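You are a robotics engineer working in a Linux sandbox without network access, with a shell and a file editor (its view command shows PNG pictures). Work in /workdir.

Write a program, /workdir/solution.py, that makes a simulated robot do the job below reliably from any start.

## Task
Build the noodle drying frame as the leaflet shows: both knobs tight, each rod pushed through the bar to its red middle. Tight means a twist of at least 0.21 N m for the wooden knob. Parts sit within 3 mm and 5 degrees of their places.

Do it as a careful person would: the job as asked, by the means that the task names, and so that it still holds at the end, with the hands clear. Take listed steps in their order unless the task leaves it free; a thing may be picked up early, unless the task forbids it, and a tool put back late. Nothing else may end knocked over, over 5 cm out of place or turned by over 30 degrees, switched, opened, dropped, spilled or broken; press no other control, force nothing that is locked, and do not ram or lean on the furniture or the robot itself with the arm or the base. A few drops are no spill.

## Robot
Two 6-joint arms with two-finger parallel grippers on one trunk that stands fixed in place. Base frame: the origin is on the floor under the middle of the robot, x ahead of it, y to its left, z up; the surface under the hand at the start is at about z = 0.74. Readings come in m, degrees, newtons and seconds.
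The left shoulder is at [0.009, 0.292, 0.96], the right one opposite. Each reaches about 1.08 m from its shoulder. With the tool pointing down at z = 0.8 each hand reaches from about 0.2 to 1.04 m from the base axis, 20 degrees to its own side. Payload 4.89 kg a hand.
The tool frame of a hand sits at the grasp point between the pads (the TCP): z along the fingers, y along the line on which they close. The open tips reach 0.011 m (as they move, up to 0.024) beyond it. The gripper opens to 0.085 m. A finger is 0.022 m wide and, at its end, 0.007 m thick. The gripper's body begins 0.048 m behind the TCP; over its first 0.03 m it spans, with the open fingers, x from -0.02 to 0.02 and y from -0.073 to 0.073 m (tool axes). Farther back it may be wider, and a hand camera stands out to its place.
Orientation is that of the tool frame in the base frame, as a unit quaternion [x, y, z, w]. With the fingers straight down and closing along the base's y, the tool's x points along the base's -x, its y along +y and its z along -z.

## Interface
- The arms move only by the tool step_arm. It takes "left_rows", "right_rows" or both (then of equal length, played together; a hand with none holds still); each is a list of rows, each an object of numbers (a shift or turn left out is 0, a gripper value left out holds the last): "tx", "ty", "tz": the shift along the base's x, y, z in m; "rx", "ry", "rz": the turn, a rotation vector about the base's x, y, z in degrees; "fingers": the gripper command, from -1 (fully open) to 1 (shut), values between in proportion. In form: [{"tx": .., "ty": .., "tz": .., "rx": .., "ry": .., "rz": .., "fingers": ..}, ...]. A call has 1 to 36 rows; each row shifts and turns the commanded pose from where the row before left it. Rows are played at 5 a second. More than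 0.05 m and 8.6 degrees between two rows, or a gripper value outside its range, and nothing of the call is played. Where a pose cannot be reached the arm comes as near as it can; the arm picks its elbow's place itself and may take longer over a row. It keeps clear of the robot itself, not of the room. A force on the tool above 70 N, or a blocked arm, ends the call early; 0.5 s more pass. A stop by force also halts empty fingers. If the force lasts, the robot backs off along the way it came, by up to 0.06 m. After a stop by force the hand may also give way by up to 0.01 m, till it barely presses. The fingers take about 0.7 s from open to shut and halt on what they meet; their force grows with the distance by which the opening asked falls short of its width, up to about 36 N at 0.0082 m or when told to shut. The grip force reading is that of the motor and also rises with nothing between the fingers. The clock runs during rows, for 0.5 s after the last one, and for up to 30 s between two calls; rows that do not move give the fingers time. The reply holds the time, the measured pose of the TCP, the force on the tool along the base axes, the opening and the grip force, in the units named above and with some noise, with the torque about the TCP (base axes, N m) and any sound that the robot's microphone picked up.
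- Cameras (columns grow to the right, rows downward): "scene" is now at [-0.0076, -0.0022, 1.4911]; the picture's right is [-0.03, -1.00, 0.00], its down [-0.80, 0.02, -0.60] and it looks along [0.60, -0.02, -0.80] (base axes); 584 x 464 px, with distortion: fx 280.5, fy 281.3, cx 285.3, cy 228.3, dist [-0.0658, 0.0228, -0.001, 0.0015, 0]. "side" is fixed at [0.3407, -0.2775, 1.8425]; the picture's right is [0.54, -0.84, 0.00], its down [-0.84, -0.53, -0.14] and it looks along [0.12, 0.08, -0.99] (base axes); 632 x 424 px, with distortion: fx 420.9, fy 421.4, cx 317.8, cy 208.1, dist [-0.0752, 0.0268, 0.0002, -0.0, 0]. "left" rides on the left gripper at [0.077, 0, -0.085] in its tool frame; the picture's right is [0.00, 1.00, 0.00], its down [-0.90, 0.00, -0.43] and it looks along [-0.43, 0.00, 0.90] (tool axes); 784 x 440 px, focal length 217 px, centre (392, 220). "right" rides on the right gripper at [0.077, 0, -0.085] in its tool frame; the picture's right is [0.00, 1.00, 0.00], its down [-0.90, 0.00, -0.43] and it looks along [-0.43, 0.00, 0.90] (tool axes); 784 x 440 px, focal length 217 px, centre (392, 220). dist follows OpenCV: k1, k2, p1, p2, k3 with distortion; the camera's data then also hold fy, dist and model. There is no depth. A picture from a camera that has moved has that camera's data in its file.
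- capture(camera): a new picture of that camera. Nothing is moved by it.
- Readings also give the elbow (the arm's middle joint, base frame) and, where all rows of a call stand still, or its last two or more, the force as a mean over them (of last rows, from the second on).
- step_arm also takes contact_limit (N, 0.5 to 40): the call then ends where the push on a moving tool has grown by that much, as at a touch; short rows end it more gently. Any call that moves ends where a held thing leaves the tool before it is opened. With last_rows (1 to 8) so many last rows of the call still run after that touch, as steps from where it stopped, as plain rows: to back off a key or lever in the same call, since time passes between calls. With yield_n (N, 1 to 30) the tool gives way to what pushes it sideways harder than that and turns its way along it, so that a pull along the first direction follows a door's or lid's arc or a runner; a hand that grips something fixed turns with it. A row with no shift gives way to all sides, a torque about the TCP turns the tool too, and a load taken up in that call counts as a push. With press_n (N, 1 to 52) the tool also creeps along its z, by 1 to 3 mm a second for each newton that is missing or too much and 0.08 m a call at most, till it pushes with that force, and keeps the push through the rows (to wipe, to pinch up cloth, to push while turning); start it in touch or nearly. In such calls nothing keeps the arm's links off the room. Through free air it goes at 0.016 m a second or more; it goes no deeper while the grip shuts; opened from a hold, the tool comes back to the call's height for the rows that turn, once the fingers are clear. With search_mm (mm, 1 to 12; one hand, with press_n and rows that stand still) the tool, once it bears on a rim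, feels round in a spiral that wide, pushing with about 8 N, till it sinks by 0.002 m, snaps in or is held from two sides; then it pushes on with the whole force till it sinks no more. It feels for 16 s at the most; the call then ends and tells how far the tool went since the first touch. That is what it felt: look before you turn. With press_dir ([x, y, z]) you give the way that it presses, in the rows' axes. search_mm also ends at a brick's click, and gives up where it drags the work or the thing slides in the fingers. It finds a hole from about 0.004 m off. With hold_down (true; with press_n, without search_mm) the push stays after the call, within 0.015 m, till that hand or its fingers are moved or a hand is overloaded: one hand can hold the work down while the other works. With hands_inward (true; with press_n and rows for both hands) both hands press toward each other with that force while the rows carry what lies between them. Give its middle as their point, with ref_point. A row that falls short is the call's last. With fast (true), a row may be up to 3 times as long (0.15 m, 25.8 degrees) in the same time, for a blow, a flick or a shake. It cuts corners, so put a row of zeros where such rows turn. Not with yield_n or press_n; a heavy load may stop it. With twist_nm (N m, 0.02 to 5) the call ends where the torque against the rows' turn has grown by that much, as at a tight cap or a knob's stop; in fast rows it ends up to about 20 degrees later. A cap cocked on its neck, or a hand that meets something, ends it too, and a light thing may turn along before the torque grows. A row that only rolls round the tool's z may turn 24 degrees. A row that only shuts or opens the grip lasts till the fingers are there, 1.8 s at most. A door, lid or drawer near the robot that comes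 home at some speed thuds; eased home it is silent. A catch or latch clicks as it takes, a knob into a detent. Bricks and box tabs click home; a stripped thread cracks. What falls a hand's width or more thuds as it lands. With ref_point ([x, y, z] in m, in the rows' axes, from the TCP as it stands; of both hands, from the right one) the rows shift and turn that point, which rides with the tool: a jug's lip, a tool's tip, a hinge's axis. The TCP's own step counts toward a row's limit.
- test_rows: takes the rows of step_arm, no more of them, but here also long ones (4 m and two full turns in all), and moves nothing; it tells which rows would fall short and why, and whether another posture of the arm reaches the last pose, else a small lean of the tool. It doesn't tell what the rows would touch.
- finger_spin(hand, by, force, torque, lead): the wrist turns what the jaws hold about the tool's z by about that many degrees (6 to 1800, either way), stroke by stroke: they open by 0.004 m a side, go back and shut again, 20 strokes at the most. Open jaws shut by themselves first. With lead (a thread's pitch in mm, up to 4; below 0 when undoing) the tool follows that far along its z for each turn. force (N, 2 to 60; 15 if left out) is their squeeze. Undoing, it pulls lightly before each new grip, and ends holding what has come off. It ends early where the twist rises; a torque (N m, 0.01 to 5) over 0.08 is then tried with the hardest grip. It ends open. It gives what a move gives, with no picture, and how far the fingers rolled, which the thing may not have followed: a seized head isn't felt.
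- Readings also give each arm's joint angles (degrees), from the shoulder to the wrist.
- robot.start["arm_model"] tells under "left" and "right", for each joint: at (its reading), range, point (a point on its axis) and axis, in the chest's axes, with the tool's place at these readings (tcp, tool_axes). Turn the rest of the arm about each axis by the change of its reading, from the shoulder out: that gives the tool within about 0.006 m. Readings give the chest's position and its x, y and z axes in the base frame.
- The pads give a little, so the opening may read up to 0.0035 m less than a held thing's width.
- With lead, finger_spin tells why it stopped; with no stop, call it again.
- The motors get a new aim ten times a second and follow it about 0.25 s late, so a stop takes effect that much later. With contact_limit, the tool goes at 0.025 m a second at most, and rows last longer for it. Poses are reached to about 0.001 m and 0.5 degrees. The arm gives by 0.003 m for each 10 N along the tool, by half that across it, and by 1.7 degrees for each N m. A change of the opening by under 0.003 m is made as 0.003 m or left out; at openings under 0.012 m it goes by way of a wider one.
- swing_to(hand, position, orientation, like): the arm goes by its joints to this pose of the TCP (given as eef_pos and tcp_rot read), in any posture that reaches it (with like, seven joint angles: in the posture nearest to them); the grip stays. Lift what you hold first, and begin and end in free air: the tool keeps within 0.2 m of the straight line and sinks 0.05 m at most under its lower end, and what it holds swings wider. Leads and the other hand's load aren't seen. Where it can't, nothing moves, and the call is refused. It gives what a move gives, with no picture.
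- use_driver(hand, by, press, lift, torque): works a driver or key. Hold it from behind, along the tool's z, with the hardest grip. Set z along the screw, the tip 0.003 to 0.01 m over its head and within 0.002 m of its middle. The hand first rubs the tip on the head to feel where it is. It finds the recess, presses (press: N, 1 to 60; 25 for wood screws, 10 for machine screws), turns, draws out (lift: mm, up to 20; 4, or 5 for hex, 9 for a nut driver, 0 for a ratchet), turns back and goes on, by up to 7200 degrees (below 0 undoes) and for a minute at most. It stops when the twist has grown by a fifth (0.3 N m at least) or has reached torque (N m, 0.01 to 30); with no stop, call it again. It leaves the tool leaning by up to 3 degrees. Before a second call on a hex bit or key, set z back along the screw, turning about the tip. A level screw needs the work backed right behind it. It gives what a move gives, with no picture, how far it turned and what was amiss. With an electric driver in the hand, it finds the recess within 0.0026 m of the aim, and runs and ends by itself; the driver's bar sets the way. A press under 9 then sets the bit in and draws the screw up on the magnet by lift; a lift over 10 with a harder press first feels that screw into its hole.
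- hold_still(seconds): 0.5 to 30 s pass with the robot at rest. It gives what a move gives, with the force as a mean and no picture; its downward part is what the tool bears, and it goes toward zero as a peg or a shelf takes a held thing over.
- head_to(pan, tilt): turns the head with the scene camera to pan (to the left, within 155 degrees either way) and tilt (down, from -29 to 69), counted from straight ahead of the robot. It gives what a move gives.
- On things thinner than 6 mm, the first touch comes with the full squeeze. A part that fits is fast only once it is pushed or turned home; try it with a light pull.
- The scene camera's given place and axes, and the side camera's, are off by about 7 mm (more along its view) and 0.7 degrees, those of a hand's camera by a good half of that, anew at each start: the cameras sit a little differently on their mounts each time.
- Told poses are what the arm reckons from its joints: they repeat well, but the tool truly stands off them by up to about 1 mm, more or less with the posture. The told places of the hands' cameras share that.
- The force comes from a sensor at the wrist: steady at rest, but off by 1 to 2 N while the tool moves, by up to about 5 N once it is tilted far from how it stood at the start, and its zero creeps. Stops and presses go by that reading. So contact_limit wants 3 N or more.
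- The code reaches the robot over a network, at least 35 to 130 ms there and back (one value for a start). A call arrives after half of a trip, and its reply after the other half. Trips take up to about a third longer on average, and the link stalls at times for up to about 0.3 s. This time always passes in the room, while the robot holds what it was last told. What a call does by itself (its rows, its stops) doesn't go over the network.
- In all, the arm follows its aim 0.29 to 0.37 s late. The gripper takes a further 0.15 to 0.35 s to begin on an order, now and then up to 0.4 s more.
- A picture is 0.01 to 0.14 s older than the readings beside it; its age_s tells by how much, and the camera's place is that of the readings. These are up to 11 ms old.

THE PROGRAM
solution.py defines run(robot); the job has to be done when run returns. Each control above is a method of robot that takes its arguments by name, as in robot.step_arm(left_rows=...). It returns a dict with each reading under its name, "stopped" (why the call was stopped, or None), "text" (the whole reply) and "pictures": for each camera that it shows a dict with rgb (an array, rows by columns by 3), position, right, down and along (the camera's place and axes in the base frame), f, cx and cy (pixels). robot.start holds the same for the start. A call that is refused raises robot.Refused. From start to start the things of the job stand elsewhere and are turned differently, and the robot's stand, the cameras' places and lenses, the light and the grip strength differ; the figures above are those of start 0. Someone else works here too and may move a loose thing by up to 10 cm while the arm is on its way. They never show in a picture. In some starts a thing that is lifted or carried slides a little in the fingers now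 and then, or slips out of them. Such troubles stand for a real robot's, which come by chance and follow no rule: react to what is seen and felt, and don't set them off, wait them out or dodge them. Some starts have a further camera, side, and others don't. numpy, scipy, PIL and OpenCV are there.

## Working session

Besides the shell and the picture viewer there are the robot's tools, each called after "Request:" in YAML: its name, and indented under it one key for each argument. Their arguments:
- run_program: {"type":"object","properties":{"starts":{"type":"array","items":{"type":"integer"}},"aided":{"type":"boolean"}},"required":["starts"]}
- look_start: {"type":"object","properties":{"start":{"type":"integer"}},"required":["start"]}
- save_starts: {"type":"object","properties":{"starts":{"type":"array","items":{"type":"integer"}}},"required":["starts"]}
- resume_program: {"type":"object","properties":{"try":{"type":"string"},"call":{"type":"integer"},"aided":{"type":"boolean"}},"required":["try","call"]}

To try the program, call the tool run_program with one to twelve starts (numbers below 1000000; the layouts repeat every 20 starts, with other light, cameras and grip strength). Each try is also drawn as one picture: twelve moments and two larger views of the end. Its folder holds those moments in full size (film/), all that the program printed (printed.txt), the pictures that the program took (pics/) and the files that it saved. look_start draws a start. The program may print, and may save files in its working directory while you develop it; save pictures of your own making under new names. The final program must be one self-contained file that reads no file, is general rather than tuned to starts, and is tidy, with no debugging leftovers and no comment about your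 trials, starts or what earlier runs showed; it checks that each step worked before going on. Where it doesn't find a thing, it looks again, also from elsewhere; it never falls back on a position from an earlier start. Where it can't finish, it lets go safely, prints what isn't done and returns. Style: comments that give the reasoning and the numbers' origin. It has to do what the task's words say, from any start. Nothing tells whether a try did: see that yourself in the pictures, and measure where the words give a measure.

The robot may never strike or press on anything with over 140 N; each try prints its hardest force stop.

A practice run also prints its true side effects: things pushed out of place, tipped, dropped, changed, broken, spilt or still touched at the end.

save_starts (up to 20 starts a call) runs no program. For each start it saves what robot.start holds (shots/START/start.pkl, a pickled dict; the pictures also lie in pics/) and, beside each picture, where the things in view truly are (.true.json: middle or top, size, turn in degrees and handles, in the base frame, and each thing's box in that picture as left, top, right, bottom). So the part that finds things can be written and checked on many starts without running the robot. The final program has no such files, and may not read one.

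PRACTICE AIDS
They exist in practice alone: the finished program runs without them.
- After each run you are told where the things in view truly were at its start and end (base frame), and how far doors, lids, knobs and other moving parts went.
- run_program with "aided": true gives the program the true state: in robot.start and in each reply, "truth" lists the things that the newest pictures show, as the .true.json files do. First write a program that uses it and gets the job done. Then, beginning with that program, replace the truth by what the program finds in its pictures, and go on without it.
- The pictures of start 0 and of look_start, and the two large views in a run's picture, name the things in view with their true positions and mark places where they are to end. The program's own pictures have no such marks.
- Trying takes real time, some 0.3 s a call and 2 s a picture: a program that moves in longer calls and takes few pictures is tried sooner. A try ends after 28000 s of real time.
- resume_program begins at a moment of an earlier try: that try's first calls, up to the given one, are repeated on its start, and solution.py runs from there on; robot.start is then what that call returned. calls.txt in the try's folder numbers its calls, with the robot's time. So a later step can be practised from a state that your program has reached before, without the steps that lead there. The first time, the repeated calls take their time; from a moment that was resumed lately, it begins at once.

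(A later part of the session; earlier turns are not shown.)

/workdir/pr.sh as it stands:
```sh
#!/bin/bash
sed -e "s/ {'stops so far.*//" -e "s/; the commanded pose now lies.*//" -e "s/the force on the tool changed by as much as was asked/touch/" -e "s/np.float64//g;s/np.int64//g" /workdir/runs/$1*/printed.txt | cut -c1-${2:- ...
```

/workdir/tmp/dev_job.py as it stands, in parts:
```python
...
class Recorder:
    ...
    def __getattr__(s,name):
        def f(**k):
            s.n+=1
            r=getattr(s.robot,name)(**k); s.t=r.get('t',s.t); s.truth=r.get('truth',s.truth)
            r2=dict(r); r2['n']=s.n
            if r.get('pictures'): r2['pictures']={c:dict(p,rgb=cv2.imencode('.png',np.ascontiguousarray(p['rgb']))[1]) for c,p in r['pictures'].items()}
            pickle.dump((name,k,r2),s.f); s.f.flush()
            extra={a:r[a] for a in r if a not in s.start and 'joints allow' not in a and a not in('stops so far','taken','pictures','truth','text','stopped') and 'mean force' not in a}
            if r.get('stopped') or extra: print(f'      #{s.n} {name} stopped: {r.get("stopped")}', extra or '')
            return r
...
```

Request:
run_program:
  starts: [3,102,105,107,108,111]
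  aided: true

```text
start 3: the program ran to its end; ended at 1199 s after 463 calls; force stops 0; side effects: none; picture: runs/010_start3/film.png
truly, at the start (base frame, m): frame post middle [0.489, 0.41, 0.766], turned -90.0 degrees; frame post middle [0.489, 0.335, 0.766], turned -90.0 degrees; holed bar middle [0.6, 0.05, 0.768], turned -90.0 degrees; drying rod middle [0.5, -0.168, 0.771], turned -90.0 degrees; drying rod middle [0.5, -0.203, 0.771], turned -90.0 degrees; drying rod middle [0.5, -0.238, 0.771], turned -90.0 degrees; drying rod middle [0.5, -0.273, 0.771], turned -90.0 degrees; drying rod middle [0.5, -0.308, 0.771], turned -90.0 degrees; drying rod middle [0.5, -0.343, 0.771], turned -90.0 degrees; wooden knob middle [0.38, 0.265, 0.769], turned 92.0 degrees; wooden knob middle [0.557, 0.464, 0.769], turned 86.0 degrees; frame base middle [0.455, 0.05, 0.767], turned -90.0 degrees; noodle frame board middle [0.5, 0.05, 0.755], turned -90.0 degrees; noodle drying frame leaflet middle [0.866, -0.192, 0.873], turned -82.0 degrees
truly, at the end (base frame, m): frame post middle [0.456, 0.19, 0.884], turned -92.0 degrees; frame post middle [0.455, -0.09, 0.884], turned 88.0 degrees; holed bar middle [0.455, 0.05, 0.984], turned -90.0 degrees; drying rod middle [0.455, 0.15, 0.983], turned -90.0 degrees; drying rod middle [0.455, 0.11, 0.983], turned -90.0 degrees; drying rod middle [0.456, 0.07, 0.983], turned -90.0 degrees; drying rod middle [0.455, 0.03, 0.983], turned -90.0 degrees; drying rod middle [0.455, -0.01, 0.983], turned -90.0 degrees; drying rod middle [0.455, -0.049, 0.983], turned -90.0 degrees; wooden knob middle [0.455, -0.09, 1.013], turned 2.0 degrees; wooden knob middle [0.456, 0.19, 1.013], turned 6.0 degrees
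w lies on the row's line, as far along as the tool got {'stopped in row 12 (right hand)': "the force on the tool changed by as much as was asked; the commanded pose now lies on the row's line, as far along as the tool got"}
      forces [0.  1.  1.  1.1 3.5 0.8]
    #415 look lr rod(held) m0.98 n121 err [-0.2 -0.5 -0.5] tilt 90/90.1 misfit 0.6 1.2 0.4 moved 0.5 0.5
    #419 look lr rod m0.95 n162 err [-0.3  0.3 -0.3] tilt 90/90.0 misfit 0.7 1.5 0.5 moved 0.8 0.1
#421 t=1120 cpu=76 === rod at -100 mm
  #421 pick rod right w10+24 hold [-17.   0.  53.] pick z[ 0.18 -0.   -0.98] place z[ 0.18 -0.   -0.98] at [ 0.455 -0.05   0.983]
    #423 look r rod m0.98 n104 err [ 0.  -0.1 -0.7] tilt 90/89.9  moved 0.4 0.2
    #429 look r rod(held) m0.94 n76 err [-0.5  0.4 -0.6] tilt 90/89.8 misfit -45.5 333.4 0.4 moved 0.6 0.4
    #431 look lr rod(held) m0.94 n170 err [ 0.3  0.2 -0.4] tilt 90/90.1 misfit 157.9 0.9 0.1 moved 1.0 0.1
    #434 look lr rod(held) m0.95 n170 err [-0.1  0.   0.3] tilt 90/90.2 misfit 133.2 0.7 0.0 moved 0.3 0.1
      forces [0.  0.1 0.5 0.2 1.7 1.1]
    #447 look lr rod(held) m0.95 n123 err [-0.2  0.2 -0.3] tilt 89/88.7 misfit 0.5 3.8 1.8 moved 1.2 1.4
    #451 look lr rod m0.95 n163 err [-0.3  0.4  0. ] tilt 90/90.0 misfit 0.7 1.2 0.5 moved 0.7 1.3
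#453 t=1172 --- take stock
    #459 base m0.74 n310 err [ 0.4  0.3 -0.5] tilt 0/0.1
    #459 look lr post m0.97 n171 err [ 0.5  0.6 -0.4] tilt 0/0.0 misfit 0.1 1.2 0.6 moved 0.1 0.0
    #459 look lr post m0.93 n163 err [ 0.4  0.4 -0.6] tilt 0/0.2 misfit -0.2 1.5 0.5 moved 0.2 0.0
    #459 look lr bar m0.84 n461 err [ 0.6  0.4 -0.8] tilt 0/89.8 misfit -0.3 1.5 0.9 moved 0.1 0.0
    #459 look lr knob m0.90 n156 err [ 0.4  0.4 -0.4] tilt 0/0.1 misfit -0.6 0.3 0.0 moved 0.2 0.1
    #459 look lr knob m0.95 n95 err [ 0.1  0.2 -0.5] tilt 0/0.2 misfit -0.4 0.8 0.1 moved 0.3 0.0
    #459 look lr rod m0.81 n161 err [ 0.6  0.7 -0.1] tilt 90/90.0 misfit -0.0 2.4 0.9 moved 0.1 0.0
    #459 look lr rod m0.87 n149 err [ 0.7  0.6 -0.1] tilt 90/90.0 misfit -0.1 2.3 0.9 moved 0.1 0.1
    #459 look lr rod m0.83 n151 err [ 0.5  0.7 -0.1] tilt 90/89.9 misfit -0.9 2.1 0.9 moved 0.1 0.1
    #459 look lr rod m0.85 n173 err [-0.   0.3 -0.3] tilt 90/90.0 misfit 0.6 2.3 1.0 moved 0.1 0.0
    #459 look lr rod m0.87 n154 err [-0.1  0.4 -0.1] tilt 90/90.0 misfit 0.7 1.9 0.9 moved 0.1 0.1
    #459 look lr rod m0.81 n138 err [-0.  -0.4 -0.2] tilt 90/90.2 misfit 0.6 1.5 0.7 moved 0.1 0.1
the frame is built
end 463 1198.6 82.060973686

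start 102: the program ran to its end; ended at 1100 s after 422 calls; force stops 0; side effects: none; picture: runs/010_start102/film.png
truly, at the start (base frame, m): frame post middle [0.539, 0.31, 0.766], turned -90.0 degrees; frame post middle [0.539, 0.235, 0.766], turned -90.0 degrees; holed bar middle [0.689, -0.069, 0.768], turned -81.0 degrees; drying rod middle [0.55, -0.268, 0.771], turned -90.0 degrees; drying rod middle [0.55, -0.303, 0.771], turned -90.0 degrees; drying rod middle [0.55, -0.338, 0.771], turned -90.0 degrees; drying rod middle [0.55, -0.373, 0.771], turned -90.0 degrees; drying rod middle [0.55, -0.408, 0.771], turned -90.0 degrees; drying rod middle [0.55, -0.443, 0.771], turned -90.0 degrees; wooden knob middle [0.457, 0.364, 0.769], turned -65.0 degrees; wooden knob middle [0.607, -0.063, 0.769], turned -94.0 degrees; frame base middle [0.505, -0.05, 0.767], turned -90.0 degrees; noodle frame board middle [0.55, -0.05, 0.755], turned -90.0 degrees; noodle drying frame leaflet middle [0.869, -0.372, 0.873], turned -88.0 degrees
truly, at the end (base frame, m): frame post middle [0.505, 0.09, 0.884], turned -92.0 degrees; frame post middle [0.505, -0.19, 0.884], turned 89.0 degrees; holed bar middle [0.505, -0.05, 0.984], turned -90.0 degrees; drying rod middle [0.505, 0.05, 0.983], turned -90.0 degrees; drying rod middle [0.506, 0.01, 0.983], turned -90.0 degrees; drying rod middle [0.505, -0.03, 0.983], turned -90.0 degrees; drying rod middle [0.506, -0.07, 0.983], turned -90.0 degrees; drying rod middle [0.506, -0.11, 0.983], turned -90.0 degrees; drying rod middle [0.505, -0.15, 0.983], turned -90.0 degrees; wooden knob middle [0.505, 0.09, 1.013], turned -123.0 degrees; wooden knob middle [0.505, -0.19, 1.013], turned 176.0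 degrees
 0.3
    #358 look lr rod(held) m0.99 n188 err [-1.1 -0.4  0.1] tilt 90/89.9 misfit 158.4 1.0 0.2 moved 0.7 0.1
    #361 look lr rod(held) m0.98 n187 err [-1.4 -0.4  0.1] tilt 90/90.3 misfit 132.7 0.8 0.4 moved 0.2 0.2
      forces [0.  0.9 0.1 0.8 1.9 0.7]
    #374 look lr rod(held) m0.99 n139 err [-1.2 -0.8 -0.2] tilt 90/89.7 misfit -0.2 1.5 0.7 moved 0.5 0.1
    #378 look lr rod m0.97 n163 err [-0.2 -0.6  0. ] tilt 90/90.0 misfit -0.2 1.4 0.4 moved 0.9 0.4
#380 t=1023 cpu=71 === rod at -100 mm
  #380 pick rod right w10+24 hold [-17.   0. -53.] pick z[ 0.17 -0.   -0.98] place z[ 0.18 -0.26 -0.95] at [ 0.504 -0.151  0.984]
    #382 look r rod m0.98 n104 err [-1.7 -0.3  0. ] tilt 90/90.1  moved 0.7 0.2
    #388 look r rod(held) m0.94 n92 err [-1.6  0.   0. ] tilt 90/90.2 misfit -44.3 332.0 0.4 moved 0.2 0.2
    #390 look lr rod(held) m0.96 n184 err [-0.9 -0.5 -0.2] tilt 90/89.8 misfit 158.2 2.0 0.5 moved 0.3 0.1
    #393 look lr rod(held) m0.97 n184 err [-0.5 -0.4 -0.3] tilt 90/89.8 misfit 132.8 0.7 0.2 moved 0.2 0.1
      forces [0.  0.3 0.4 0.4 0.5 2.5]
    #406 look lr rod(held) m0.97 n135 err [-0.8 -0.7  0.4] tilt 90/90.1 misfit 0.2 1.2 0.4 moved 0.3 0.1
    #410 look lr rod m0.97 n162 err [-0.6 -1.   0.4] tilt 90/89.9 misfit 0.1 1.3 0.4 moved 1.0 0.2
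#412 t=1075 --- take stock
    #418 base m0.81 n352 err [-0.6 -1.4 -0.1] tilt 0/0.1
    #418 look lr post m1.00 n170 err [-0.3 -0.7 -0.1] tilt 0/0.1 misfit -0.2 1.1 0.5 moved 0.1 0.1
    #418 look lr post m0.99 n165 err [ 0.4 -1.  -0.2] tilt 0/0.1 misfit 0.0 0.8 0.5 moved 0.2 0.0
    #418 look lr bar m0.90 n464 err [ 0.1 -0.8 -0.5] tilt 0/90.1 misfit -0.3 0.6 0.6 moved 0.2 0.0
    #418 look lr knob m0.93 n138 err [-0.1 -0.8  0.1] tilt 0/0.1 misfit -0.3 0.2 0.0 moved 0.2 0.0
    #418 look lr knob m0.86 n124 err [-0.  -1.1  0.2] tilt 0/0.0 misfit -0.1 0.6 0.0 moved 0.2 0.1
    #418 look lr rod m0.81 n131 err [ 1.1 -0.6  0.1] tilt 90/89.9 misfit -0.9 2.0 0.8 moved 0.2 0.0
    #418 look lr rod m0.83 n153 err [ 0.2 -0.8  0.1] tilt 90/90.0 misfit -1.1 1.8 0.7 moved 0.2 0.0
    #418 look lr rod m0.88 n173 err [ 0.  -0.6  0.1] tilt 90/90.0 misfit 0.1 1.6 0.6 moved 0.2 0.0
    #418 look lr rod m0.83 n154 err [-0.2 -0.8  0.1] tilt 90/89.8 misfit -0.8 2.0 0.8 moved 0.2 0.0
    #418 look lr rod m0.88 n135 err [-0.4 -0.7  0.2] tilt 90/89.9 misfit -0.6 1.7 0.7 moved 0.2 0.0
    #418 look lr rod m0.87 n171 err [ 0.3 -1.   0. ] tilt 90/90.0 misfit -0.3 1.7 0.7 moved 0.2 0.0
the frame is built
end 422 1099.8 76.599401593

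start 105: the program ran to its end; ended at 1128 s after 438 calls; force stops 0; side effects: none; picture: runs/010_start105/film.png
truly, at the start (base frame, m): frame post middle [0.489, 0.46, 0.766], turned -90.0 degrees; frame post middle [0.489, 0.385, 0.766], turned -90.0 degrees; holed bar middle [0.577, 0.113, 0.768], turned 92.0 degrees; drying rod middle [0.5, -0.118, 0.771], turned -90.0 degrees; drying rod middle [0.5, -0.153, 0.771], turned -90.0 degrees; drying rod middle [0.5, -0.188, 0.771], turned -90.0 degrees; drying rod middle [0.5, -0.223, 0.771], turned -90.0 degrees; drying rod middle [0.5, -0.258, 0.771], turned -90.0 degrees; drying rod middle [0.5, -0.293, 0.771], turned -90.0 degrees; wooden knob middle [0.349, 0.23, 0.769], turned 162.0 degrees; wooden knob middle [0.706, 0.161, 0.756], turned -84.0 degrees; noodle drying frame leaflet middle [0.804, -0.209, 0.873], turned -83.0 degrees; frame base middle [0.455, 0.1, 0.767], turned -90.0 degrees; noodle frame board middle [0.5, 0.1, 0.755], turned -90.0 degrees
truly, at the end (base frame, m): frame post middle [0.455, 0.24, 0.884], turned -92.0 degrees; frame post middle [0.455, -0.04, 0.884], turned -92.0 degrees; holed bar middle [0.455, 0.1, 0.984], turned 90.0 degrees; drying rod middle [0.456, 0.2, 0.983], turned -90.0 degrees; drying rod middle [0.455, 0.161, 0.983], turned -90.0 degrees; drying rod middle [0.455, 0.12, 0.983], turned -90.0 degrees; drying rod middle [0.455, 0.08, 0.983], turned -90.0 degrees; drying rod middle [0.456, 0.04, 0.983], turned -90.0 degrees; drying rod middle [0.455, 0.0, 0.983], turned -90.0 degrees; wooden knob middle [0.455, -0.04, 1.013], turned 76.0 degrees; wooden knob middle [0.455, 0.24, 1.013], turned 103.0 degrees; noodle drying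 frame leaflet middle [0.804, -0.209, 0.873], turned -83.0 degrees
ool got"}
      forces [0.  0.6 0.5 1.  0.5 2.7]
    #384 look lr rod(held) m0.98 n126 err [-0.3  0.2  0.8] tilt 90/89.6 misfit 1.3 3.2 1.2 moved 0.3 0.3
    #387 look lr rod(held) m0.97 n118 err [-0.4  0.2  0.6] tilt 90/89.6 misfit -0.3 3.1 1.2 moved 0.5 0.1
    #391 look lr rod m0.97 n154 err [-0.4  0.2  0.5] tilt 90/90.0 misfit -0.6 1.9 0.8 moved 1.1 0.5
#393 t=1051 cpu=86 === rod at -100 mm
  #393 pick rod right w10+24 hold [-17.   0. -53.] pick z[ 0.18  0.   -0.98] place z[ 0.19  0.   -0.98] at [ 0.455 -0.     0.984]
    #395 look r rod m0.99 n104 err [ 1.5 -0.3 -0.1] tilt 90/90.0  moved 0.6 0.2
    #401 look r rod(held) m0.94 n74 err [0.1 0.5 0.6] tilt 90/89.9 misfit -45.2 333.9 0.5 moved 0.8 0.4
    #403 look lr rod(held) m0.90 n172 err [ 0.1 -0.   0.6] tilt 90/90.0 misfit 159.4 1.5 0.2 moved 1.1 0.1
    #406 look lr rod(held) m0.98 n169 err [-0.4 -0.6  0.2] tilt 90/90.1 misfit 132.9 1.5 0.5 moved 0.3 0.1
    #409 look lr rod(held) m0.95 n168 err [-0.3 -0.1  0.7] tilt 90/89.5 misfit 132.9 0.8 0.3 moved 0.1 0.1
      forces [0.  0.8 0.6 0.7 0.6 1. ]
    #422 look lr rod(held) m0.96 n119 err [-0.4  0.2  0.7] tilt 90/89.9 misfit 0.3 2.2 0.8 moved 0.3 0.2
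    #426 look lr rod m0.94 n163 err [-0.3  0.1  0.5] tilt 90/90.0 misfit 0.4 2.0 0.8 moved 1.2 0.1
#428 t=1102 --- take stock
    #434 base m0.74 n313 err [-0.1 -0.9  0.4] tilt 0/0.2
    #434 look lr post m0.99 n164 err [-0.  -0.4  0.5] tilt 0/0.1 misfit -0.0 0.6 0.3 moved 0.1 0.0
    #434 look lr post m0.95 n166 err [ 0.2 -0.5  0.2] tilt 0/0.2 misfit -0.1 1.6 0.5 moved 0.1 0.1
    #434 look lr bar m0.85 n462 err [-0.3 -0.1 -0.1] tilt 0/89.8 misfit -0.5 0.7 0.7 moved 0.1 0.0
    #434 look lr knob m0.88 n113 err [-0.4 -0.3  1. ] tilt 0/0.2 misfit -0.0 0.0 0.0 moved 0.1 0.1
    #434 look lr knob m0.94 n156 err [-0.2 -0.4 -0.1] tilt 0/0.3 misfit -0.8 0.5 0.1 moved 0.2 0.0
    #434 look lr rod m0.87 n106 err [-0.5 -0.2  0.2] tilt 90/90.4 misfit -0.8 1.4 0.5 moved 0.1 0.0
    #434 look lr rod m0.82 n149 err [-0.3 -1.   0.5] tilt 90/90.1 misfit 0.1 1.8 0.8 moved 0.1 0.0
    #434 look lr rod m0.85 n173 err [-0.4  0.   0.7] tilt 90/90.1 misfit 0.1 1.7 0.8 moved 0.1 0.0
    #434 look lr rod m0.82 n143 err [ 0.2 -0.2  0.6] tilt 90/90.1 misfit -0.5 2.1 1.0 moved 0.2 0.1
    #434 look lr rod m0.84 n143 err [-0.3 -0.1  0.8] tilt 90/90.1 misfit -1.0 1.7 0.8 moved 0.1 0.1
    #434 look lr rod m0.82 n163 err [-0.1 -0.2  0.9] tilt 90/90.0 misfit -0.2 2.0 0.9 moved 0.1 0.0
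the frame is built
end 438 1128.3 92.861524868

start 107: the program ran to its end; ended at 1107 s after 442 calls; force stops 0; side effects: none; picture: runs/010_start107/film.png
truly, at the start (base frame, m): frame post middle [0.539, 0.41, 0.766], turned -90.0 degrees; frame post middle [0.539, 0.335, 0.766], turned -90.0 degrees; holed bar middle [0.65, 0.05, 0.768], turned -90.0 degrees; drying rod middle [0.55, -0.168, 0.771], turned -90.0 degrees; drying rod middle [0.55, -0.203, 0.771], turned -90.0 degrees; drying rod middle [0.55, -0.238, 0.771], turned -90.0 degrees; drying rod middle [0.55, -0.273, 0.771], turned -90.0 degrees; drying rod middle [0.55, -0.308, 0.771], turned -90.0 degrees; drying rod middle [0.55, -0.343, 0.771], turned -90.0 degrees; wooden knob middle [0.533, 0.509, 0.756], turned 4.0 degrees; wooden knob middle [0.401, 0.08, 0.769], turned -38.0 degrees; noodle drying frame leaflet middle [0.918, -0.178, 0.873], turned -107.0 degrees; frame base middle [0.505, 0.05, 0.767], turned -90.0 degrees; noodle frame board middle [0.55, 0.05, 0.755], turned -90.0 degrees
truly, at the end (base frame, m): frame post middle [0.505, 0.19, 0.884], turned -92.0 degrees; frame post middle [0.505, -0.09, 0.884], turned -91.0 degrees; holed bar middle [0.505, 0.05, 0.984], turned -90.0 degrees; drying rod middle [0.506, 0.15, 0.983], turned -90.0 degrees; drying rod middle [0.505, 0.11, 0.983], turned -90.0 degrees; drying rod middle [0.505, 0.07, 0.983], turned -90.0 degrees; drying rod middle [0.505, 0.03, 0.983], turned -90.0 degrees; drying rod middle [0.504, -0.01, 0.983], turned -90.0 degrees; drying rod middle [0.505, -0.05, 0.983], turned -90.0 degrees; wooden knob middle [0.505, 0.19, 1.013], turned 7.0 degrees; wooden knob middle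 [0.505, -0.09, 1.013], turned -101.0 degrees
 0.3
    #376 look lr rod(held) m0.90 n185 err [-0.9 -1.2  0.1] tilt 90/89.6 misfit 132.9 1.0 0.4 moved 0.2 0.0
    #379 look lr rod(held) m0.91 n185 err [-1.1 -0.8  0.5] tilt 90/90.2 misfit 133.0 1.1 0.4 moved 0.1 0.1
      forces [0.  0.6 0.5 1.2 1.2 0.2]
    #392 look lr rod(held) m0.99 n132 err [-0.5 -1.1  0.3] tilt 90/89.8 misfit 0.7 0.4 0.1 moved 0.1 0.1
    #396 look lr rod m0.98 n159 err [-0.5 -0.8  0.7] tilt 90/90.2 misfit 0.6 1.6 0.6 moved 0.6 0.4
#398 t=1029 cpu=67 === rod at -100 mm
  #398 pick rod right w10+24 hold [-16.   0.  56.] pick z[ 0.34 -0.   -0.94] place z[ 0.35 -0.   -0.94] at [ 0.505 -0.051  0.984]
    #400 look r rod m1.00 n104 err [-2.1 -0.5  0.3] tilt 90/89.7  moved 0.5 0.3
    #406 look r rod(held) m0.95 n91 err [-1.9 -0.7  0.7] tilt 90/89.8 misfit -44.5 332.6 0.2 moved 0.2 0.4
    #408 look lr rod(held) m0.93 n188 err [-0.2 -0.5  1.1] tilt 90/90.2 misfit 157.9 0.9 0.3 moved 1.2 0.2
    #411 look lr rod(held) m0.95 n187 err [-0.8 -0.5  0.7] tilt 90/90.2 misfit 132.6 0.4 0.2 moved 0.4 0.2
      forces [0.  0.2 0.4 0.1 0.2 0.1 0.2]
    #426 look lr rod(held) m0.99 n131 err [-0.2 -1.1  0.5] tilt 90/90.0 misfit 0.2 1.2 0.5 moved 0.1 0.1
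    #430 look lr rod m0.97 n159 err [-0.3 -0.9  1. ] tilt 90/89.8 misfit 0.3 1.7 0.7 moved 0.6 0.2
#432 t=1081 --- take stock
    #438 base m0.78 n323 err [-0.5 -1.1  0.4] tilt 0/0.0
    #438 look lr post m0.98 n170 err [-0.7 -0.7  0.4] tilt 0/0.0 misfit -0.0 0.7 0.4 moved 0.1 0.1
    #438 look lr post m0.98 n159 err [ 1.1 -1.   0.4] tilt 0/0.3 misfit -0.1 1.7 0.6 moved 0.1 0.0
    #438 look lr bar m0.89 n452 err [ 0.4 -0.8  0.1] tilt 0/90.1 misfit -0.3 0.8 0.7 moved 0.1 0.0
    #438 look lr knob m0.95 n155 err [-0.5 -0.8  0.7] tilt 0/0.1 misfit -0.2 0.2 0.0 moved 0.1 0.0
    #438 look lr knob m0.97 n87 err [ 0.7 -1.2  0.9] tilt 0/0.1 misfit -0.0 0.9 0.1 moved 0.1 0.0
    #438 look lr rod m0.83 n150 err [ 0.1 -0.7  0.8] tilt 90/90.1 misfit -0.3 1.9 0.8 moved 0.1 0.0
    #438 look lr rod m0.89 n133 err [ 1.1 -0.7  1. ] tilt 90/90.2 misfit -0.5 1.9 0.8 moved 0.1 0.0
    #438 look lr rod m0.86 n174 err [ 0.5 -0.6  0.9] tilt 90/89.8 misfit -0.0 1.8 0.8 moved 0.1 0.1
    #438 look lr rod m0.83 n173 err [ 0.1 -0.8  0.7] tilt 90/89.9 misfit 0.2 1.8 0.8 moved 0.1 0.0
    #438 look lr rod m0.78 n156 err [ 0.4 -0.8  0.7] tilt 90/90.2 misfit 0.7 1.9 0.8 moved 0.1 0.0
    #438 look lr rod m0.77 n132 err [-0.1 -0.9  0.8] tilt 90/90.0 misfit 0.1 1.3 0.6 moved 0.1 0.0
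the frame is built
end 442 1107.3 73.425140294

start 108: the program ran to its end; ended at 1256 s after 511 calls; force stops 0; side effects: none; picture: runs/010_start108/film.png
truly, at the start (base frame, m): frame post middle [0.489, 0.36, 0.766], turned -90.0 degrees; frame post middle [0.489, 0.285, 0.766], turned -90.0 degrees; holed bar middle [0.6, 0.0, 0.768], turned -90.0 degrees; drying rod middle [0.5, -0.218, 0.771], turned -90.0 degrees; drying rod middle [0.5, -0.253, 0.771], turned -90.0 degrees; drying rod middle [0.5, -0.288, 0.771], turned -90.0 degrees; drying rod middle [0.5, -0.323, 0.771], turned -90.0 degrees; drying rod middle [0.5, -0.358, 0.771], turned -90.0 degrees; drying rod middle [0.5, -0.393, 0.771], turned -90.0 degrees; wooden knob middle [0.634, 0.233, 0.769], turned 24.0 degrees; wooden knob middle [0.697, 0.136, 0.756], turned -54.0 degrees; noodle frame board middle [0.5, 0.0, 0.755], turned -90.0 degrees; noodle drying frame leaflet middle [0.78, -0.212, 0.873], turned -88.0 degrees; frame base middle [0.455, 0.0, 0.767], turned -90.0 degrees
truly, at the end (base frame, m): frame post middle [0.455, 0.14, 0.884], turned -92.0 degrees; frame post middle [0.455, -0.14, 0.884], turned -92.0 degrees; holed bar middle [0.455, 0.0, 0.984], turned -90.0 degrees; drying rod middle [0.455, 0.1, 0.983], turned -90.0 degrees; drying rod middle [0.455, 0.06, 0.983], turned -90.0 degrees; drying rod middle [0.456, 0.02, 0.983], turned -90.0 degrees; drying rod middle [0.456, -0.02, 0.983], turned -90.0 degrees; drying rod middle [0.455, -0.06, 0.983], turned -90.0 degrees; drying rod middle [0.454, -0.1, 0.983], turned -90.0 degrees; wooden knob middle [0.455, -0.14, 1.013], turned -7.0 degrees; wooden knob middle [0.455, 0.14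, 1.013], turned 94.0 degrees
t -45.3 333.3 0.6 moved 0.6 0.3
    #466 look lr rod(held) m0.97 n167 err [-0.7 -1.1 -0.6] tilt 90/90.4 misfit 158.6 2.3 0.3 moved 0.3 0.1
    #469 look lr rod(held) m0.99 n165 err [-0.2 -0.4 -0.2] tilt 90/90.0 misfit 133.0 1.3 0.4 moved 0.5 0.2
    #472 look lr rod(held) m0.98 n168 err [-0.1 -1.  -0.8] tilt 90/90.5 misfit 132.9 1.6 0.4 moved 0.3 0.2
    #475 look lr rod(held) m0.99 n166 err [-0.2 -0.4 -0.3] tilt 90/90.0 misfit 133.0 1.6 0.4 moved 0.2 0.0
    #478 look lr rod(held) m0.98 n169 err [-0.2 -0.9 -0.8] tilt 90/90.5 misfit 132.8 1.6 0.4 moved 0.2 0.0
    #481 look lr rod(held) m0.99 n168 err [-0.2 -0.9 -0.1] tilt 90/90.0 misfit 132.9 1.0 0.3 moved 0.3 0.0
      #491 step_arm stopped: stopped in row 10 (right hand): the force on the tool changed by as much as was asked; the commanded pose now lies on the row's line, as far along as the tool got {'stopped in row 10 (right hand)': "the force on the tool changed by as much as was asked; the commanded pose now lies on the row's line, as far along as the tool got"}
      forces [0.  0.8 0.6 0.8 1.2 0.6]
    #495 look lr rod(held) m0.97 n124 err [ 0.  -0.1  0.1] tilt 90/89.8 misfit 1.0 2.0 0.9 moved 0.4 0.7
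    #499 look lr rod m0.96 n161 err [ 0.5 -0.7 -0.2] tilt 90/90.0 misfit 0.4 2.0 0.4 moved 1.5 0.4
#501 t=1230 --- take stock
    #507 base m0.78 n303 err [ 0.6 -0.7 -0.2] tilt 0/0.2
    #507 look lr post m0.99 n162 err [ 0.3 -0.3 -0. ] tilt 0/0.1 misfit -0.1 0.6 0.7 moved 0.2 0.2
    #507 look lr post m0.99 n159 err [ 0.7 -0.5 -0.4] tilt 0/0.1 misfit 0.0 1.4 0.7 moved 0.3 0.2
    #507 look lr bar m0.84 n443 err [ 0.  -0.5 -0.8] tilt 0/89.9 misfit -0.6 1.0 0.6 moved 0.2 0.0
    #507 look lr knob m0.86 n157 err [ 0.  -0.3 -0.3] tilt 0/0.2 misfit -0.8 0.3 0.0 moved 0.2 0.0
    #507 look lr knob m0.96 n96 err [ 0.2 -0.5 -0.3] tilt 0/0.3 misfit -0.4 0.5 0.1 moved 0.2 0.0
    #507 look lr rod m0.81 n167 err [ 0.2 -0.3 -0.2] tilt 90/90.2 misfit -0.1 1.5 0.6 moved 0.7 0.3
    #507 look lr rod m0.85 n134 err [ 0.5 -0.5 -0. ] tilt 90/90.0 misfit -0.5 1.7 0.7 moved 0.2 0.0
    #507 look lr rod m0.88 n153 err [-0.3 -0.6 -0. ] tilt 90/90.0 misfit -0.6 1.7 0.7 moved 0.3 0.0
    #507 look lr rod m0.86 n153 err [-0.1 -0.6  0. ] tilt 90/89.7 misfit -0.9 2.1 1.0 moved 0.3 0.2
    #507 look lr rod m0.80 n162 err [ 0.  -0.6  0.1] tilt 90/90.2 misfit 0.0 1.7 0.9 moved 0.3 0.0
    #507 look lr rod m0.83 n132 err [ 0.2 -0.5 -0.2] tilt 90/90.0 misfit 0.8 1.7 0.7 moved 0.4 0.1
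the frame is built
end 511 1255.5 83.901765657

start 111: the program ran to its end; ended at 1283 s after 518 calls; force stops 0; side effects: none; picture: runs/010_start111/film.png
truly, at the start (base frame, m): frame post middle [0.539, 0.41, 0.766], turned -90.0 degrees; frame post middle [0.539, 0.335, 0.766], turned -90.0 degrees; holed bar middle [0.667, 0.074, 0.768], turned -104.0 degrees; drying rod middle [0.55, -0.168, 0.771], turned -90.0 degrees; drying rod middle [0.55, -0.203, 0.771], turned -90.0 degrees; drying rod middle [0.55, -0.238, 0.771], turned -90.0 degrees; drying rod middle [0.55, -0.273, 0.771], turned -90.0 degrees; drying rod middle [0.55, -0.308, 0.771], turned -90.0 degrees; drying rod middle [0.55, -0.343, 0.771], turned -90.0 degrees; wooden knob middle [0.556, 0.505, 0.756], turned -97.0 degrees; wooden knob middle [0.395, 0.22, 0.769], turned 63.0 degrees; frame base middle [0.505, 0.05, 0.767], turned -90.0 degrees; noodle frame board middle [0.55, 0.05, 0.755], turned -90.0 degrees; noodle drying frame leaflet middle [0.844, -0.179, 0.873], turned -92.0 degrees
truly, at the end (base frame, m): frame post middle [0.505, 0.19, 0.884], turned -92.0 degrees; frame post middle [0.505, -0.09, 0.884], turned -92.0 degrees; holed bar middle [0.505, 0.05, 0.984], turned -90.0 degrees; drying rod middle [0.505, 0.15, 0.983], turned -90.0 degrees; drying rod middle [0.505, 0.11, 0.983], turned -90.0 degrees; drying rod middle [0.505, 0.07, 0.983], turned -90.0 degrees; drying rod middle [0.506, 0.03, 0.983], turned -90.0 degrees; drying rod middle [0.505, -0.01, 0.983], turned -90.0 degrees; drying rod middle [0.504, -0.05, 0.983], turned -90.0 degrees; wooden knob middle [0.505, 0.19, 1.013], turned 149.0 degrees; wooden knob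 middle [0.505, -0.09, 1.013], turned -31.0 degrees
 0.4
    #479 look lr rod(held) m0.96 n184 err [ 0.3  0.  -0.2] tilt 90/90.5 misfit 157.8 1.7 0.3 moved 0.5 0.2
    #482 look lr rod(held) m0.99 n181 err [ 0.  -0.2 -0.1] tilt 90/89.8 misfit 132.2 0.9 0.4 moved 0.3 0.1
    #485 look lr rod(held) m0.97 n181 err [ 0.3  0.4 -0.3] tilt 90/90.3 misfit 132.8 1.0 0.2 moved 0.1 0.0
      #495 step_arm stopped: stopped in row 13 (right hand): the force on the tool changed by as much as was asked; the commanded pose now lies on the row's line, as far along as the tool got {'stopped in row 13 (right hand)': "the force on the tool changed by as much as was asked; the commanded pose now lies on the row's line, as far along as the tool got"}
      #498 step_arm stopped: stopped in row 4 (right hand): the force on the tool changed by as much as was asked; the commanded pose now lies on the row's line, as far along as the tool got {'stopped in row 4 (right hand)': "the force on the tool changed by as much as was asked; the commanded pose now lies on the row's line, as far along as the tool got"}
      forces [0.  1.5 1.4 1.5 1.7 0.9 1.1]
    #502 look lr rod(held) m0.99 n132 err [ 0.5  0.4 -0.2] tilt 90/90.2 misfit 0.7 0.9 0.2 moved 0.2 0.1
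    #506 look lr rod m1.00 n157 err [ 0.6  0.2 -0.1] tilt 90/90.1 misfit 0.7 1.3 0.3 moved 0.9 0.2
#508 t=1257 --- take stock
    #514 base m0.82 n320 err [ 0.7  0.5 -0.5] tilt 0/0.1
    #514 look lr post m1.00 n168 err [ 0.4  0.8 -0.6] tilt 0/0.2 misfit 0.0 0.4 0.5 moved 0.1 0.0
    #514 look lr post m0.99 n166 err [ 1.   0.6 -0.4] tilt 0/0.1 misfit 0.0 0.7 0.5 moved 0.1 0.1
    #514 look lr bar m0.93 n460 err [ 0.5  0.5 -0.7] tilt 0/90.0 misfit -0.2 0.9 0.4 moved 0.2 0.0
    #514 look lr knob m0.94 n156 err [ 0.4  0.5 -0. ] tilt 0/0.1 misfit 0.1 0.3 0.0 moved 0.1 0.0
    #514 look lr knob m0.92 n110 err [0.5 0.4 0.3] tilt 0/0.2 misfit 0.2 0.6 0.1 moved 0.2 0.0
    #514 look lr rod m0.94 n161 err [0.3 0.6 0.1] tilt 90/90.0 misfit 0.2 1.2 0.4 moved 0.2 0.0
    #514 look lr rod m0.94 n151 err [0.2 0.5 0.1] tilt 90/90.0 misfit 0.2 1.1 0.4 moved 0.2 0.0
    #514 look lr rod m0.89 n173 err [0.7 0.6 0. ] tilt 90/90.0 misfit -0.3 1.2 0.5 moved 0.2 0.0
    #514 look lr rod m0.89 n153 err [ 0.2  0.3 -0. ] tilt 90/90.0 misfit -0.7 1.3 0.5 moved 0.2 0.0
    #514 look lr rod m0.87 n157 err [ 0.7  0.4 -0.1] tilt 90/90.0 misfit -0.2 1.3 0.5 moved 0.2 0.0
    #514 look lr rod m0.90 n139 err [ 1.1  0.4 -0.1] tilt 90/90.0 misfit 0.4 1.2 0.4 moved 0.2 0.0
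the frame is built
end 518 1283.0 77.414241068
```

```bash
cd /workdir && sed -n '1,12p;60,72p' tmp/mon.txt; sed -i "s/ and 'mean force' not in a}/ and 'mean force' not in a and 'stopped' not in a}/" tmp/dev_job.py; sed -i "s/ {'stops so far.\*\/\/\"/ {'stop.*\/\/\"/" pr.sh; for r in 3 102 105 107 108 111; do echo "=== $r"; ./pr.sh 010_start$r/ 2>/dev/null 170 | grep -v "look l\|look r\|=== rod\|pick rod\|forces\|^   [a-z]* [01]\.[6-9]\|^   [a-z]* 1\." ; done
```

```text
20:40:35
Mem:            3984         335        3516          13         354        3649
  RSS %CPU ELAPSED CMD
13524  0.2   14248 /process_api --firecracker-init --addr 0.0.0.0:2024 --max-ws-buffer-size 32768 --
 5516  0.0   14244 bash /dev/fd/3
 4160  0.0       0 sh -c while true; do date +%T; free -m | sed -n 2p; ps -eo rss,pcpu,etimes,cmd --
 3960  0.0       0 ps -eo rss,pcpu,etimes,cmd --sort=-rss
 3352  0.0       0 cut -c1-100
 3220  0.0       0 head -8
20:42:35
Mem:            3984        1013        2765          13         426        2970
20:52:35
Mem:            3984        1150        2752          13         306        2834
  RSS %CPU ELAPSED CMD
20:54:35
Mem:            3984        1170        2668          13         371        2814
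=== 3
=== 102
=== 105
=== 107
=== 108
=== 111
```

View /workdir/runs/010_start105/film.png

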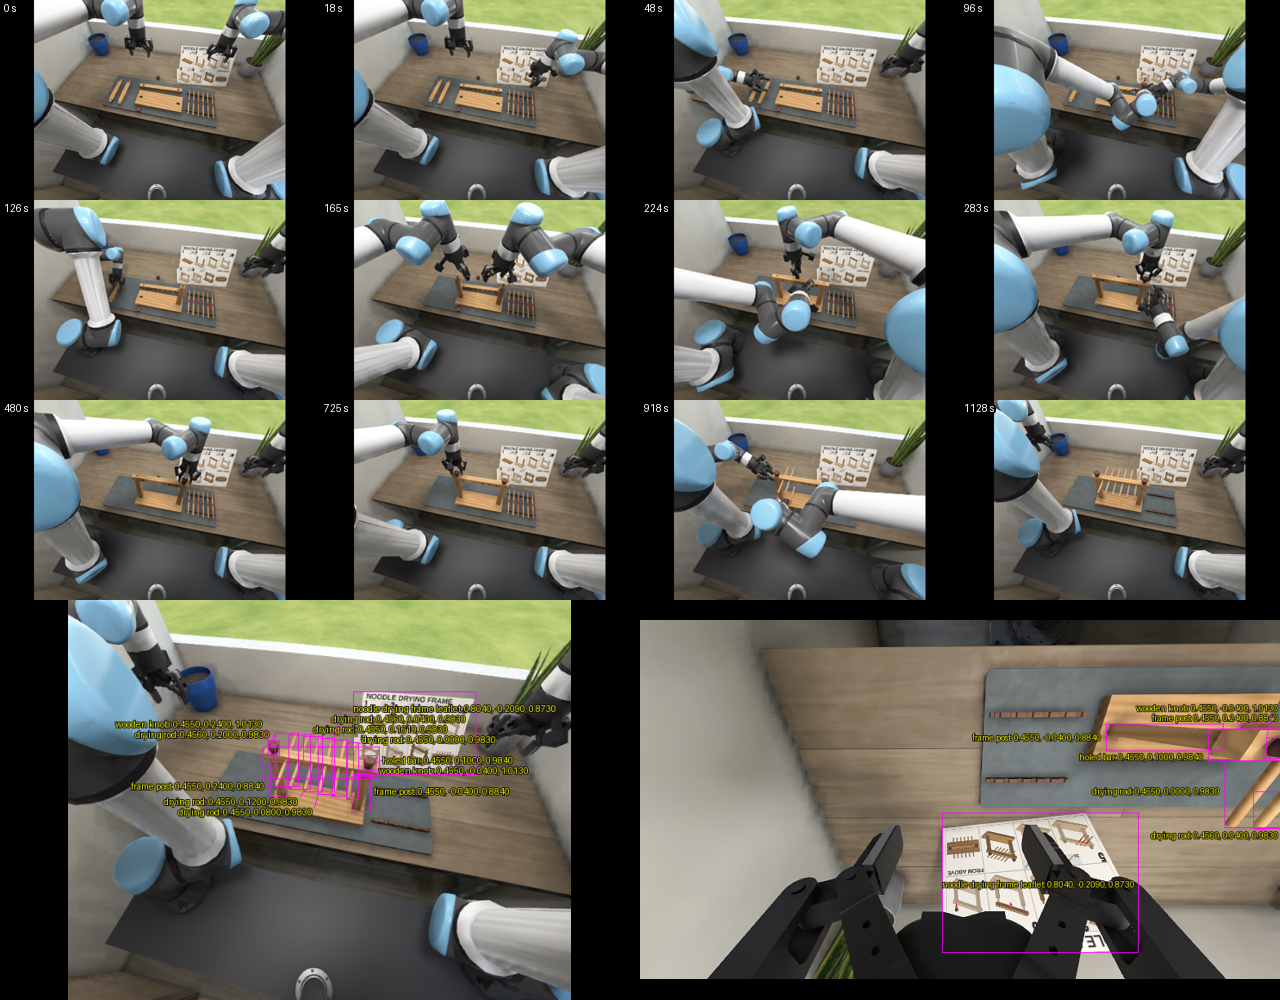

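```bash
cd /workdir && cat > pr.sh <<'E'
#!/bin/bash
sed -e "s/ {'stop.*//" -e "s/; the commanded pose now lies.*//" -e "s/the force on the tool changed by as much as was asked/touch/" -e "s/np.float64//g;s/np.int64//g" /workdir/runs/$1/printed.txt | cut -c1-${2:-220}
E
cat > odd.sh <<'E'
#!/bin/bash
# the unusual lines of each try of a run
for d in /workdir/runs/$1_*; do r=$(basename $d); echo "=== $r"; /workdir/pr.sh $r 150 | grep -v "look l\|look r\|===\|pick rod\|pick post\|pick bar\|forces\|^   [a-z]* 0\.[89]\|^   [a-z]* 1\.\|: touch\|finger_spin stopped: None\|^table\|base m0.[789]"; done
E
chmod +x pr.sh odd.sh; ./odd.sh 010
```

```text
=== 010_start102
   knob 0.61 349 
    #27 seek knob False m0.60 n144 
    #29 seek knob False m0.69 n150 
    #31 seek knob True m0.95 n60 err [ 1.5 -0.5  0.1] tilt 0/0.0
    gone [('post', (0.14), (134))]
the post is not where it was
#77 t=173 --- take stock
    #118 seek knob True m0.95 n139 err [ 0.6 -0.  -0.2] tilt 0/0.0
  #118 pick knob left w31+24 hold [ 4. -4. 20.] pick z[-0.24  0.24 -0.94] place z[ 0.31  0.15 -0.94] at [ 0.503 -0.191  1.013]
the knob cannot be fitted as it is held
#126 t=267 --- take stock
the knob cannot be fitted as it is held
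#130 t=276 --- take stock
    #146 seek knob True m0.90 n153 err [ 1.2  0.6 -0.1] tilt 0/0.0
  #146 pick knob left w31+24 hold [ 0.  0. 21.] pick z[-0. -0. -1.] place z[ 0. -0. -1.] at [ 0.505 -0.19   1.013]
      #173 finger_spin stopped: the twist at the wrist rose to the torque asked for {'fingers rolled': 700.0, 'strokes': 7}
    #181 seek knob True m0.87 n156 err [ 1.3  0.2 -0.2] tilt 0/0.0
  #181 pick knob left w31+24 hold [ 0.  0. 21.] pick z[-0. -0. -1.] place z[ 0. -0. -1.] at [0.505 0.089 1.013]
      #208 finger_spin stopped: the twist at the wrist rose to the torque asked for {'fingers rolled': 646.0, 'strokes': 6}
#412 t=1075 --- take stock
the frame is built
end 422 1099.8 76.599401593
=== 010_start105
      #73 step_arm stopped: None {'left hand out of reach, approached as far as the arm can': "row 4 (row 4: the arm would meet the robot's body; shor
the left arm did not get there: no reach
#73 t=151 --- take stock
      #74 step_arm stopped: None {'left hand out of reach, approached as far as the arm can': "row 1 (row 1: the arm would meet the robot's body; shor
the left arm did not get there: no reach
#74 t=153 --- take stock
    #110 seek knob True m0.92 n149 err [-1.4 -0.4  0.4] tilt 0/0.0
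  #110 pick knob left w31+13 hold [ 0.  0. 21.] pick z[-0. -0. -1.] place z[ 0. -0. -1.] at [ 0.454 -0.039  1.013]
      #139 finger_spin stopped: the twist at the wrist rose to the torque asked for {'fingers rolled': 700.0, 'strokes': 7}
    #147 seek knob True m0.76 n228 err [-2.2 -0.9 -0.9] tilt 180/180.0
  #147 pick knob left w31+24 hold [  0.   0. -11.] pick z[ 0.  0. -1.] place z[ 0. -0. -1.] at [0.619 0.42  0.769]
    #167 seek knob True m0.85 n224 err [-1.3 -0.3 -0.8] tilt 180/180.0
  #167 pick knob left w31+24 hold [-14.   0.  -8.] pick z[-0.87  0.   -0.5 ] place z[ 0.   -0.77 -0.64] at [0.619 0.42  0.768]
    #187 seek knob True m0.86 n201 err [-2.1 -0.3  0.6] tilt 68/69.5
  #187 pick knob left w31+24 hold [-4.  1. 27.] pick z[-0.15  0.85 -0.5 ] place z[-0.14 -0.09 -0.99] at [0.453 0.239 1.013]
      #214 finger_spin stopped: the twist at the wrist rose to the torque asked for {'fingers rolled': 657.0, 'strokes': 6}
#428 t=1102 --- take stock
the frame is built
end 438 1128.3 92.861524868
=== 010_start107
    #99 seek knob True m0.94 n148 err [ 1.5 -0.7  0.5] tilt 0/0.0
  #99 pick knob left w31+7 hold [ 0.  0. 21.] pick z[-0. -0. -1.] place z[-0. -0. -1.] at [ 0.504 -0.09   1.014]
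      #127 finger_spin stopped: the twist at the wrist rose to the torque asked for {'fingers rolled': 646.0, 'strokes': 6}
    #135 seek knob True m0.93 n229 err [ 1.9 -1.  -0.9] tilt 180/180.0
  #135 pick knob left w31+13 hold [-16.   0.  -9.] pick z[-0.87  0.   -0.5 ] place z[-0.   -0.77 -0.64] at [0.551 0.409 0.769]
    #155 seek knob True m0.71 n199 err [ 1.3 -0.3  0.4] tilt 68/69.2
  #155 pick knob left w31+24 hold [-12.   0.  10.] pick z[-0.04  0.33 -0.94] place z[-0.   -0.77 -0.64] at [0.551 0.409 0.769]
    #175 seek knob True m0.92 n146 err [ 1.1 -0.3  0.6] tilt 0/0.0
  #175 pick knob left w31+24 hold [ 0.  0. 21.] pick z[-0. -0. -1.] place z[-0. -0. -1.] at [0.505 0.189 1.014]
      #204 finger_spin stopped: the twist at the wrist rose to the torque asked for {'fingers rolled': 0.0, 'strokes': 2}
#432 t=1081 --- take stock
the frame is built
end 442 1107.3 73.425140294
=== 010_start108
   rod 0.77 642 err [-0.1 -0.6 -0.1] tilt 90/89.9
   rod 0.79 596 err [-0.1 -0.7 -0.2] tilt 90/89.9
   rod 0.78 600 err [-0.1 -0.7 -0.3] tilt 90/90.1
    #118 seek knob True m0.86 n225 err [ 0.3  0.3 -1.7] tilt 180/180.0
    #122 seek knob True m0.88 n151 err [-0.1  0.5 -0.3] tilt 0/0.0
  #122 pick knob left w31+24 hold [ 0.  0. 21.] pick z[-0. -0. -1.] place z[ 0. -0. -1.] at [ 0.454 -0.139  1.013]
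the fingers have missed the knob
#130 t=260 --- take stock
    gone [('knob', (0.02), (71))]
    gone [('knob', (0.01), (71))]
    #142 seek knob True m0.98 n137 err [ 0.2  1.1 -0.4] tilt 0/0.0
    #146 seek knob True m0.78 n149 err [-0.   0.3 -0.6] tilt 0/0.0
  #146 pick knob left w31+24 hold [ 3.  1. 21.] pick z[-0.17 -0.04 -0.98] place z[-0.17  0.02 -0.99] at [ 0.455 -0.14   1.013]
      #174 finger_spin stopped: the twist at the wrist rose to the torque asked for {'fingers rolled': 654.0, 'strokes': 6}
    #182 seek knob True m0.86 n225 err [ 0.3  0.3 -1.4] tilt 180/180.0
  #182 pick knob left w31+13 hold [  0.   0. -11.] pick z[ 0.  0. -1.] place z[ 0. -0. -1.] at [0.62  0.32  0.768]
    #203 seek knob True m0.92 n224 err [-0.3  0.4 -1.7] tilt 180/180.0
  #203 pick knob left w31+24 hold [-14.   0.  -8.] pick z[-0.87  0.   -0.5 ] place z[-0.   -0.77 -0.64] at [0.62  0.32  0.768]
    #223 seek knob True m0.79 n199 err [ 0.1  0.2 -0.6] tilt 68/69.6
  #223 pick knob left w31+24 hold [-12.   0.  10.] pick z[ 0.02  0.33 -0.94] place z[-0.   -0.77 -0.64] at [0.62  0.32  0.768]
    #243 seek knob True m0.95 n151 err [ 0.3  0.7 -0.3] tilt 0/0.0
  #243 pick knob left w31+24 hold [ 0.  0. 21.] pick z[-0. -0. -1.] place z[ 0. -0. -1.] at [0.454 0.141 1.013]
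      #273 finger_spin stopped: the twist at the wrist rose to the torque asked for {'fingers rolled': 644.0, 'strokes': 6}
#501 t=1230 --- take stock
the frame is built
end 511 1255.5 83.901765657
=== 010_start111
the post is not where it was
#25 t=76 --- take stock
    gone [('post', (0.02), (309))]
    gone [('post', (0.02), (309))]
    #35 seek post True m0.93 n317 err [ 0.7  1.3 -0.4] tilt 90/89.9
    #121 seek knob True m0.89 n149 err [0.7 1.  0.2] tilt 0/0.0
  #121 pick knob left w31+24 hold [ 0.  0. 21.] pick z[-0. -0. -1.] place z[ 0.  0. -1.] at [ 0.506 -0.089  1.012]
      #149 finger_spin stopped: the twist at the wrist rose to the torque asked for {'fingers rolled': 700.0, 'strokes': 7}
    #157 seek knob True m0.93 n226 err [ 0.7  0.7 -0.8] tilt 180/180.0
  #157 pick knob left w31+7 hold [-16.   0.  -9.] pick z[-0.87  0.   -0.5 ] place z[-0.   -0.77 -0.64] at [0.551 0.411 0.768]
    #177 seek knob True m0.87 n200 err [0.7 1.2 0.1] tilt 68/69.8
  #177 pick knob left w31+24 hold [-12.   0.  15.] pick z[ 0.03  0.34 -0.94] place z[-0.   -0.77 -0.64] at [0.551 0.411 0.768]
    #197 seek knob True m0.98 n151 err [0.7 1.4 0.2] tilt 0/0.0
  #197 pick knob left w31+24 hold [ 0.  0. 21.] pick z[-0. -0. -1.] place z[ 0.  0. -1.] at [0.505 0.19  1.013]
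      #224 finger_spin stopped: the twist at the wrist rose to the torque asked for {'fingers rolled': 700.0, 'strokes': 7}
the rod sticks
#386 t=1071 --- take stock
#508 t=1257 --- take stock
the frame is built
end 518 1283.0 77.414241068
=== 010_start3
   knob 0.69 283 err [2.9 5.9 0.4] tilt 0/67.8
      #29 step_arm stopped: stopped in row 6 (left hand): the held thing left the tool; the commanded pose is now the measured one
the post has slipped out of the fingers
#29 t=83 --- take stock
    #40 seek post True m0.89 n314 err [0.7 0.7 0.3] tilt 90/90.2
      #47 step_arm stopped: stopped in row 6 (left hand): the held thing left the tool; the commanded pose is now the measured one
the post has slipped out of the fingers
#47 t=121 --- take stock
    #58 seek post True m0.90 n313 err [-0.5  0.3  0.1] tilt 90/90.2
    gone [('knob', (0.28), (129))]
    gone [('knob', (0.27), (130))]
    gone [('knob', (0.29), (132))]
    #113 seek knob True m0.81 n142 err [ 1.  -2.8  2. ] tilt 0/46.6
    #147 seek knob True m0.95 n146 err [0.1 0.9 0.4] tilt 0/0.0
  #147 pick knob left w31+24 hold [ 0.  0. 21.] pick z[-0. -0. -1.] place z[ 0. -0. -1.] at [ 0.455 -0.09   1.013]
      #178 finger_spin stopped: the twist at the wrist rose to the torque asked for {'fingers rolled': 641.0, 'strokes': 6}
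    #186 seek knob True m0.93 n147 err [0.5 0.8 0.3] tilt 0/0.0
  #186 pick knob left w31+24 hold [ 0.  0. 21.] pick z[-0. -0. -1.] place z[ 0. -0. -1.] at [0.455 0.19  1.013]
      #216 finger_spin stopped: the twist at the wrist rose to the torque asked for {'fingers rolled': 651.0, 'strokes': 6}
    gone [('knob', (0.28), (86))]
the knob is not where it was
#256 t=845 --- take stock
    gone [('knob', (0.29), (67))]
the knob is not where it was
#314 t=952 --- take stock
#453 t=1172 --- take stock
the frame is built
end 463 1198.6 82.060973686
```

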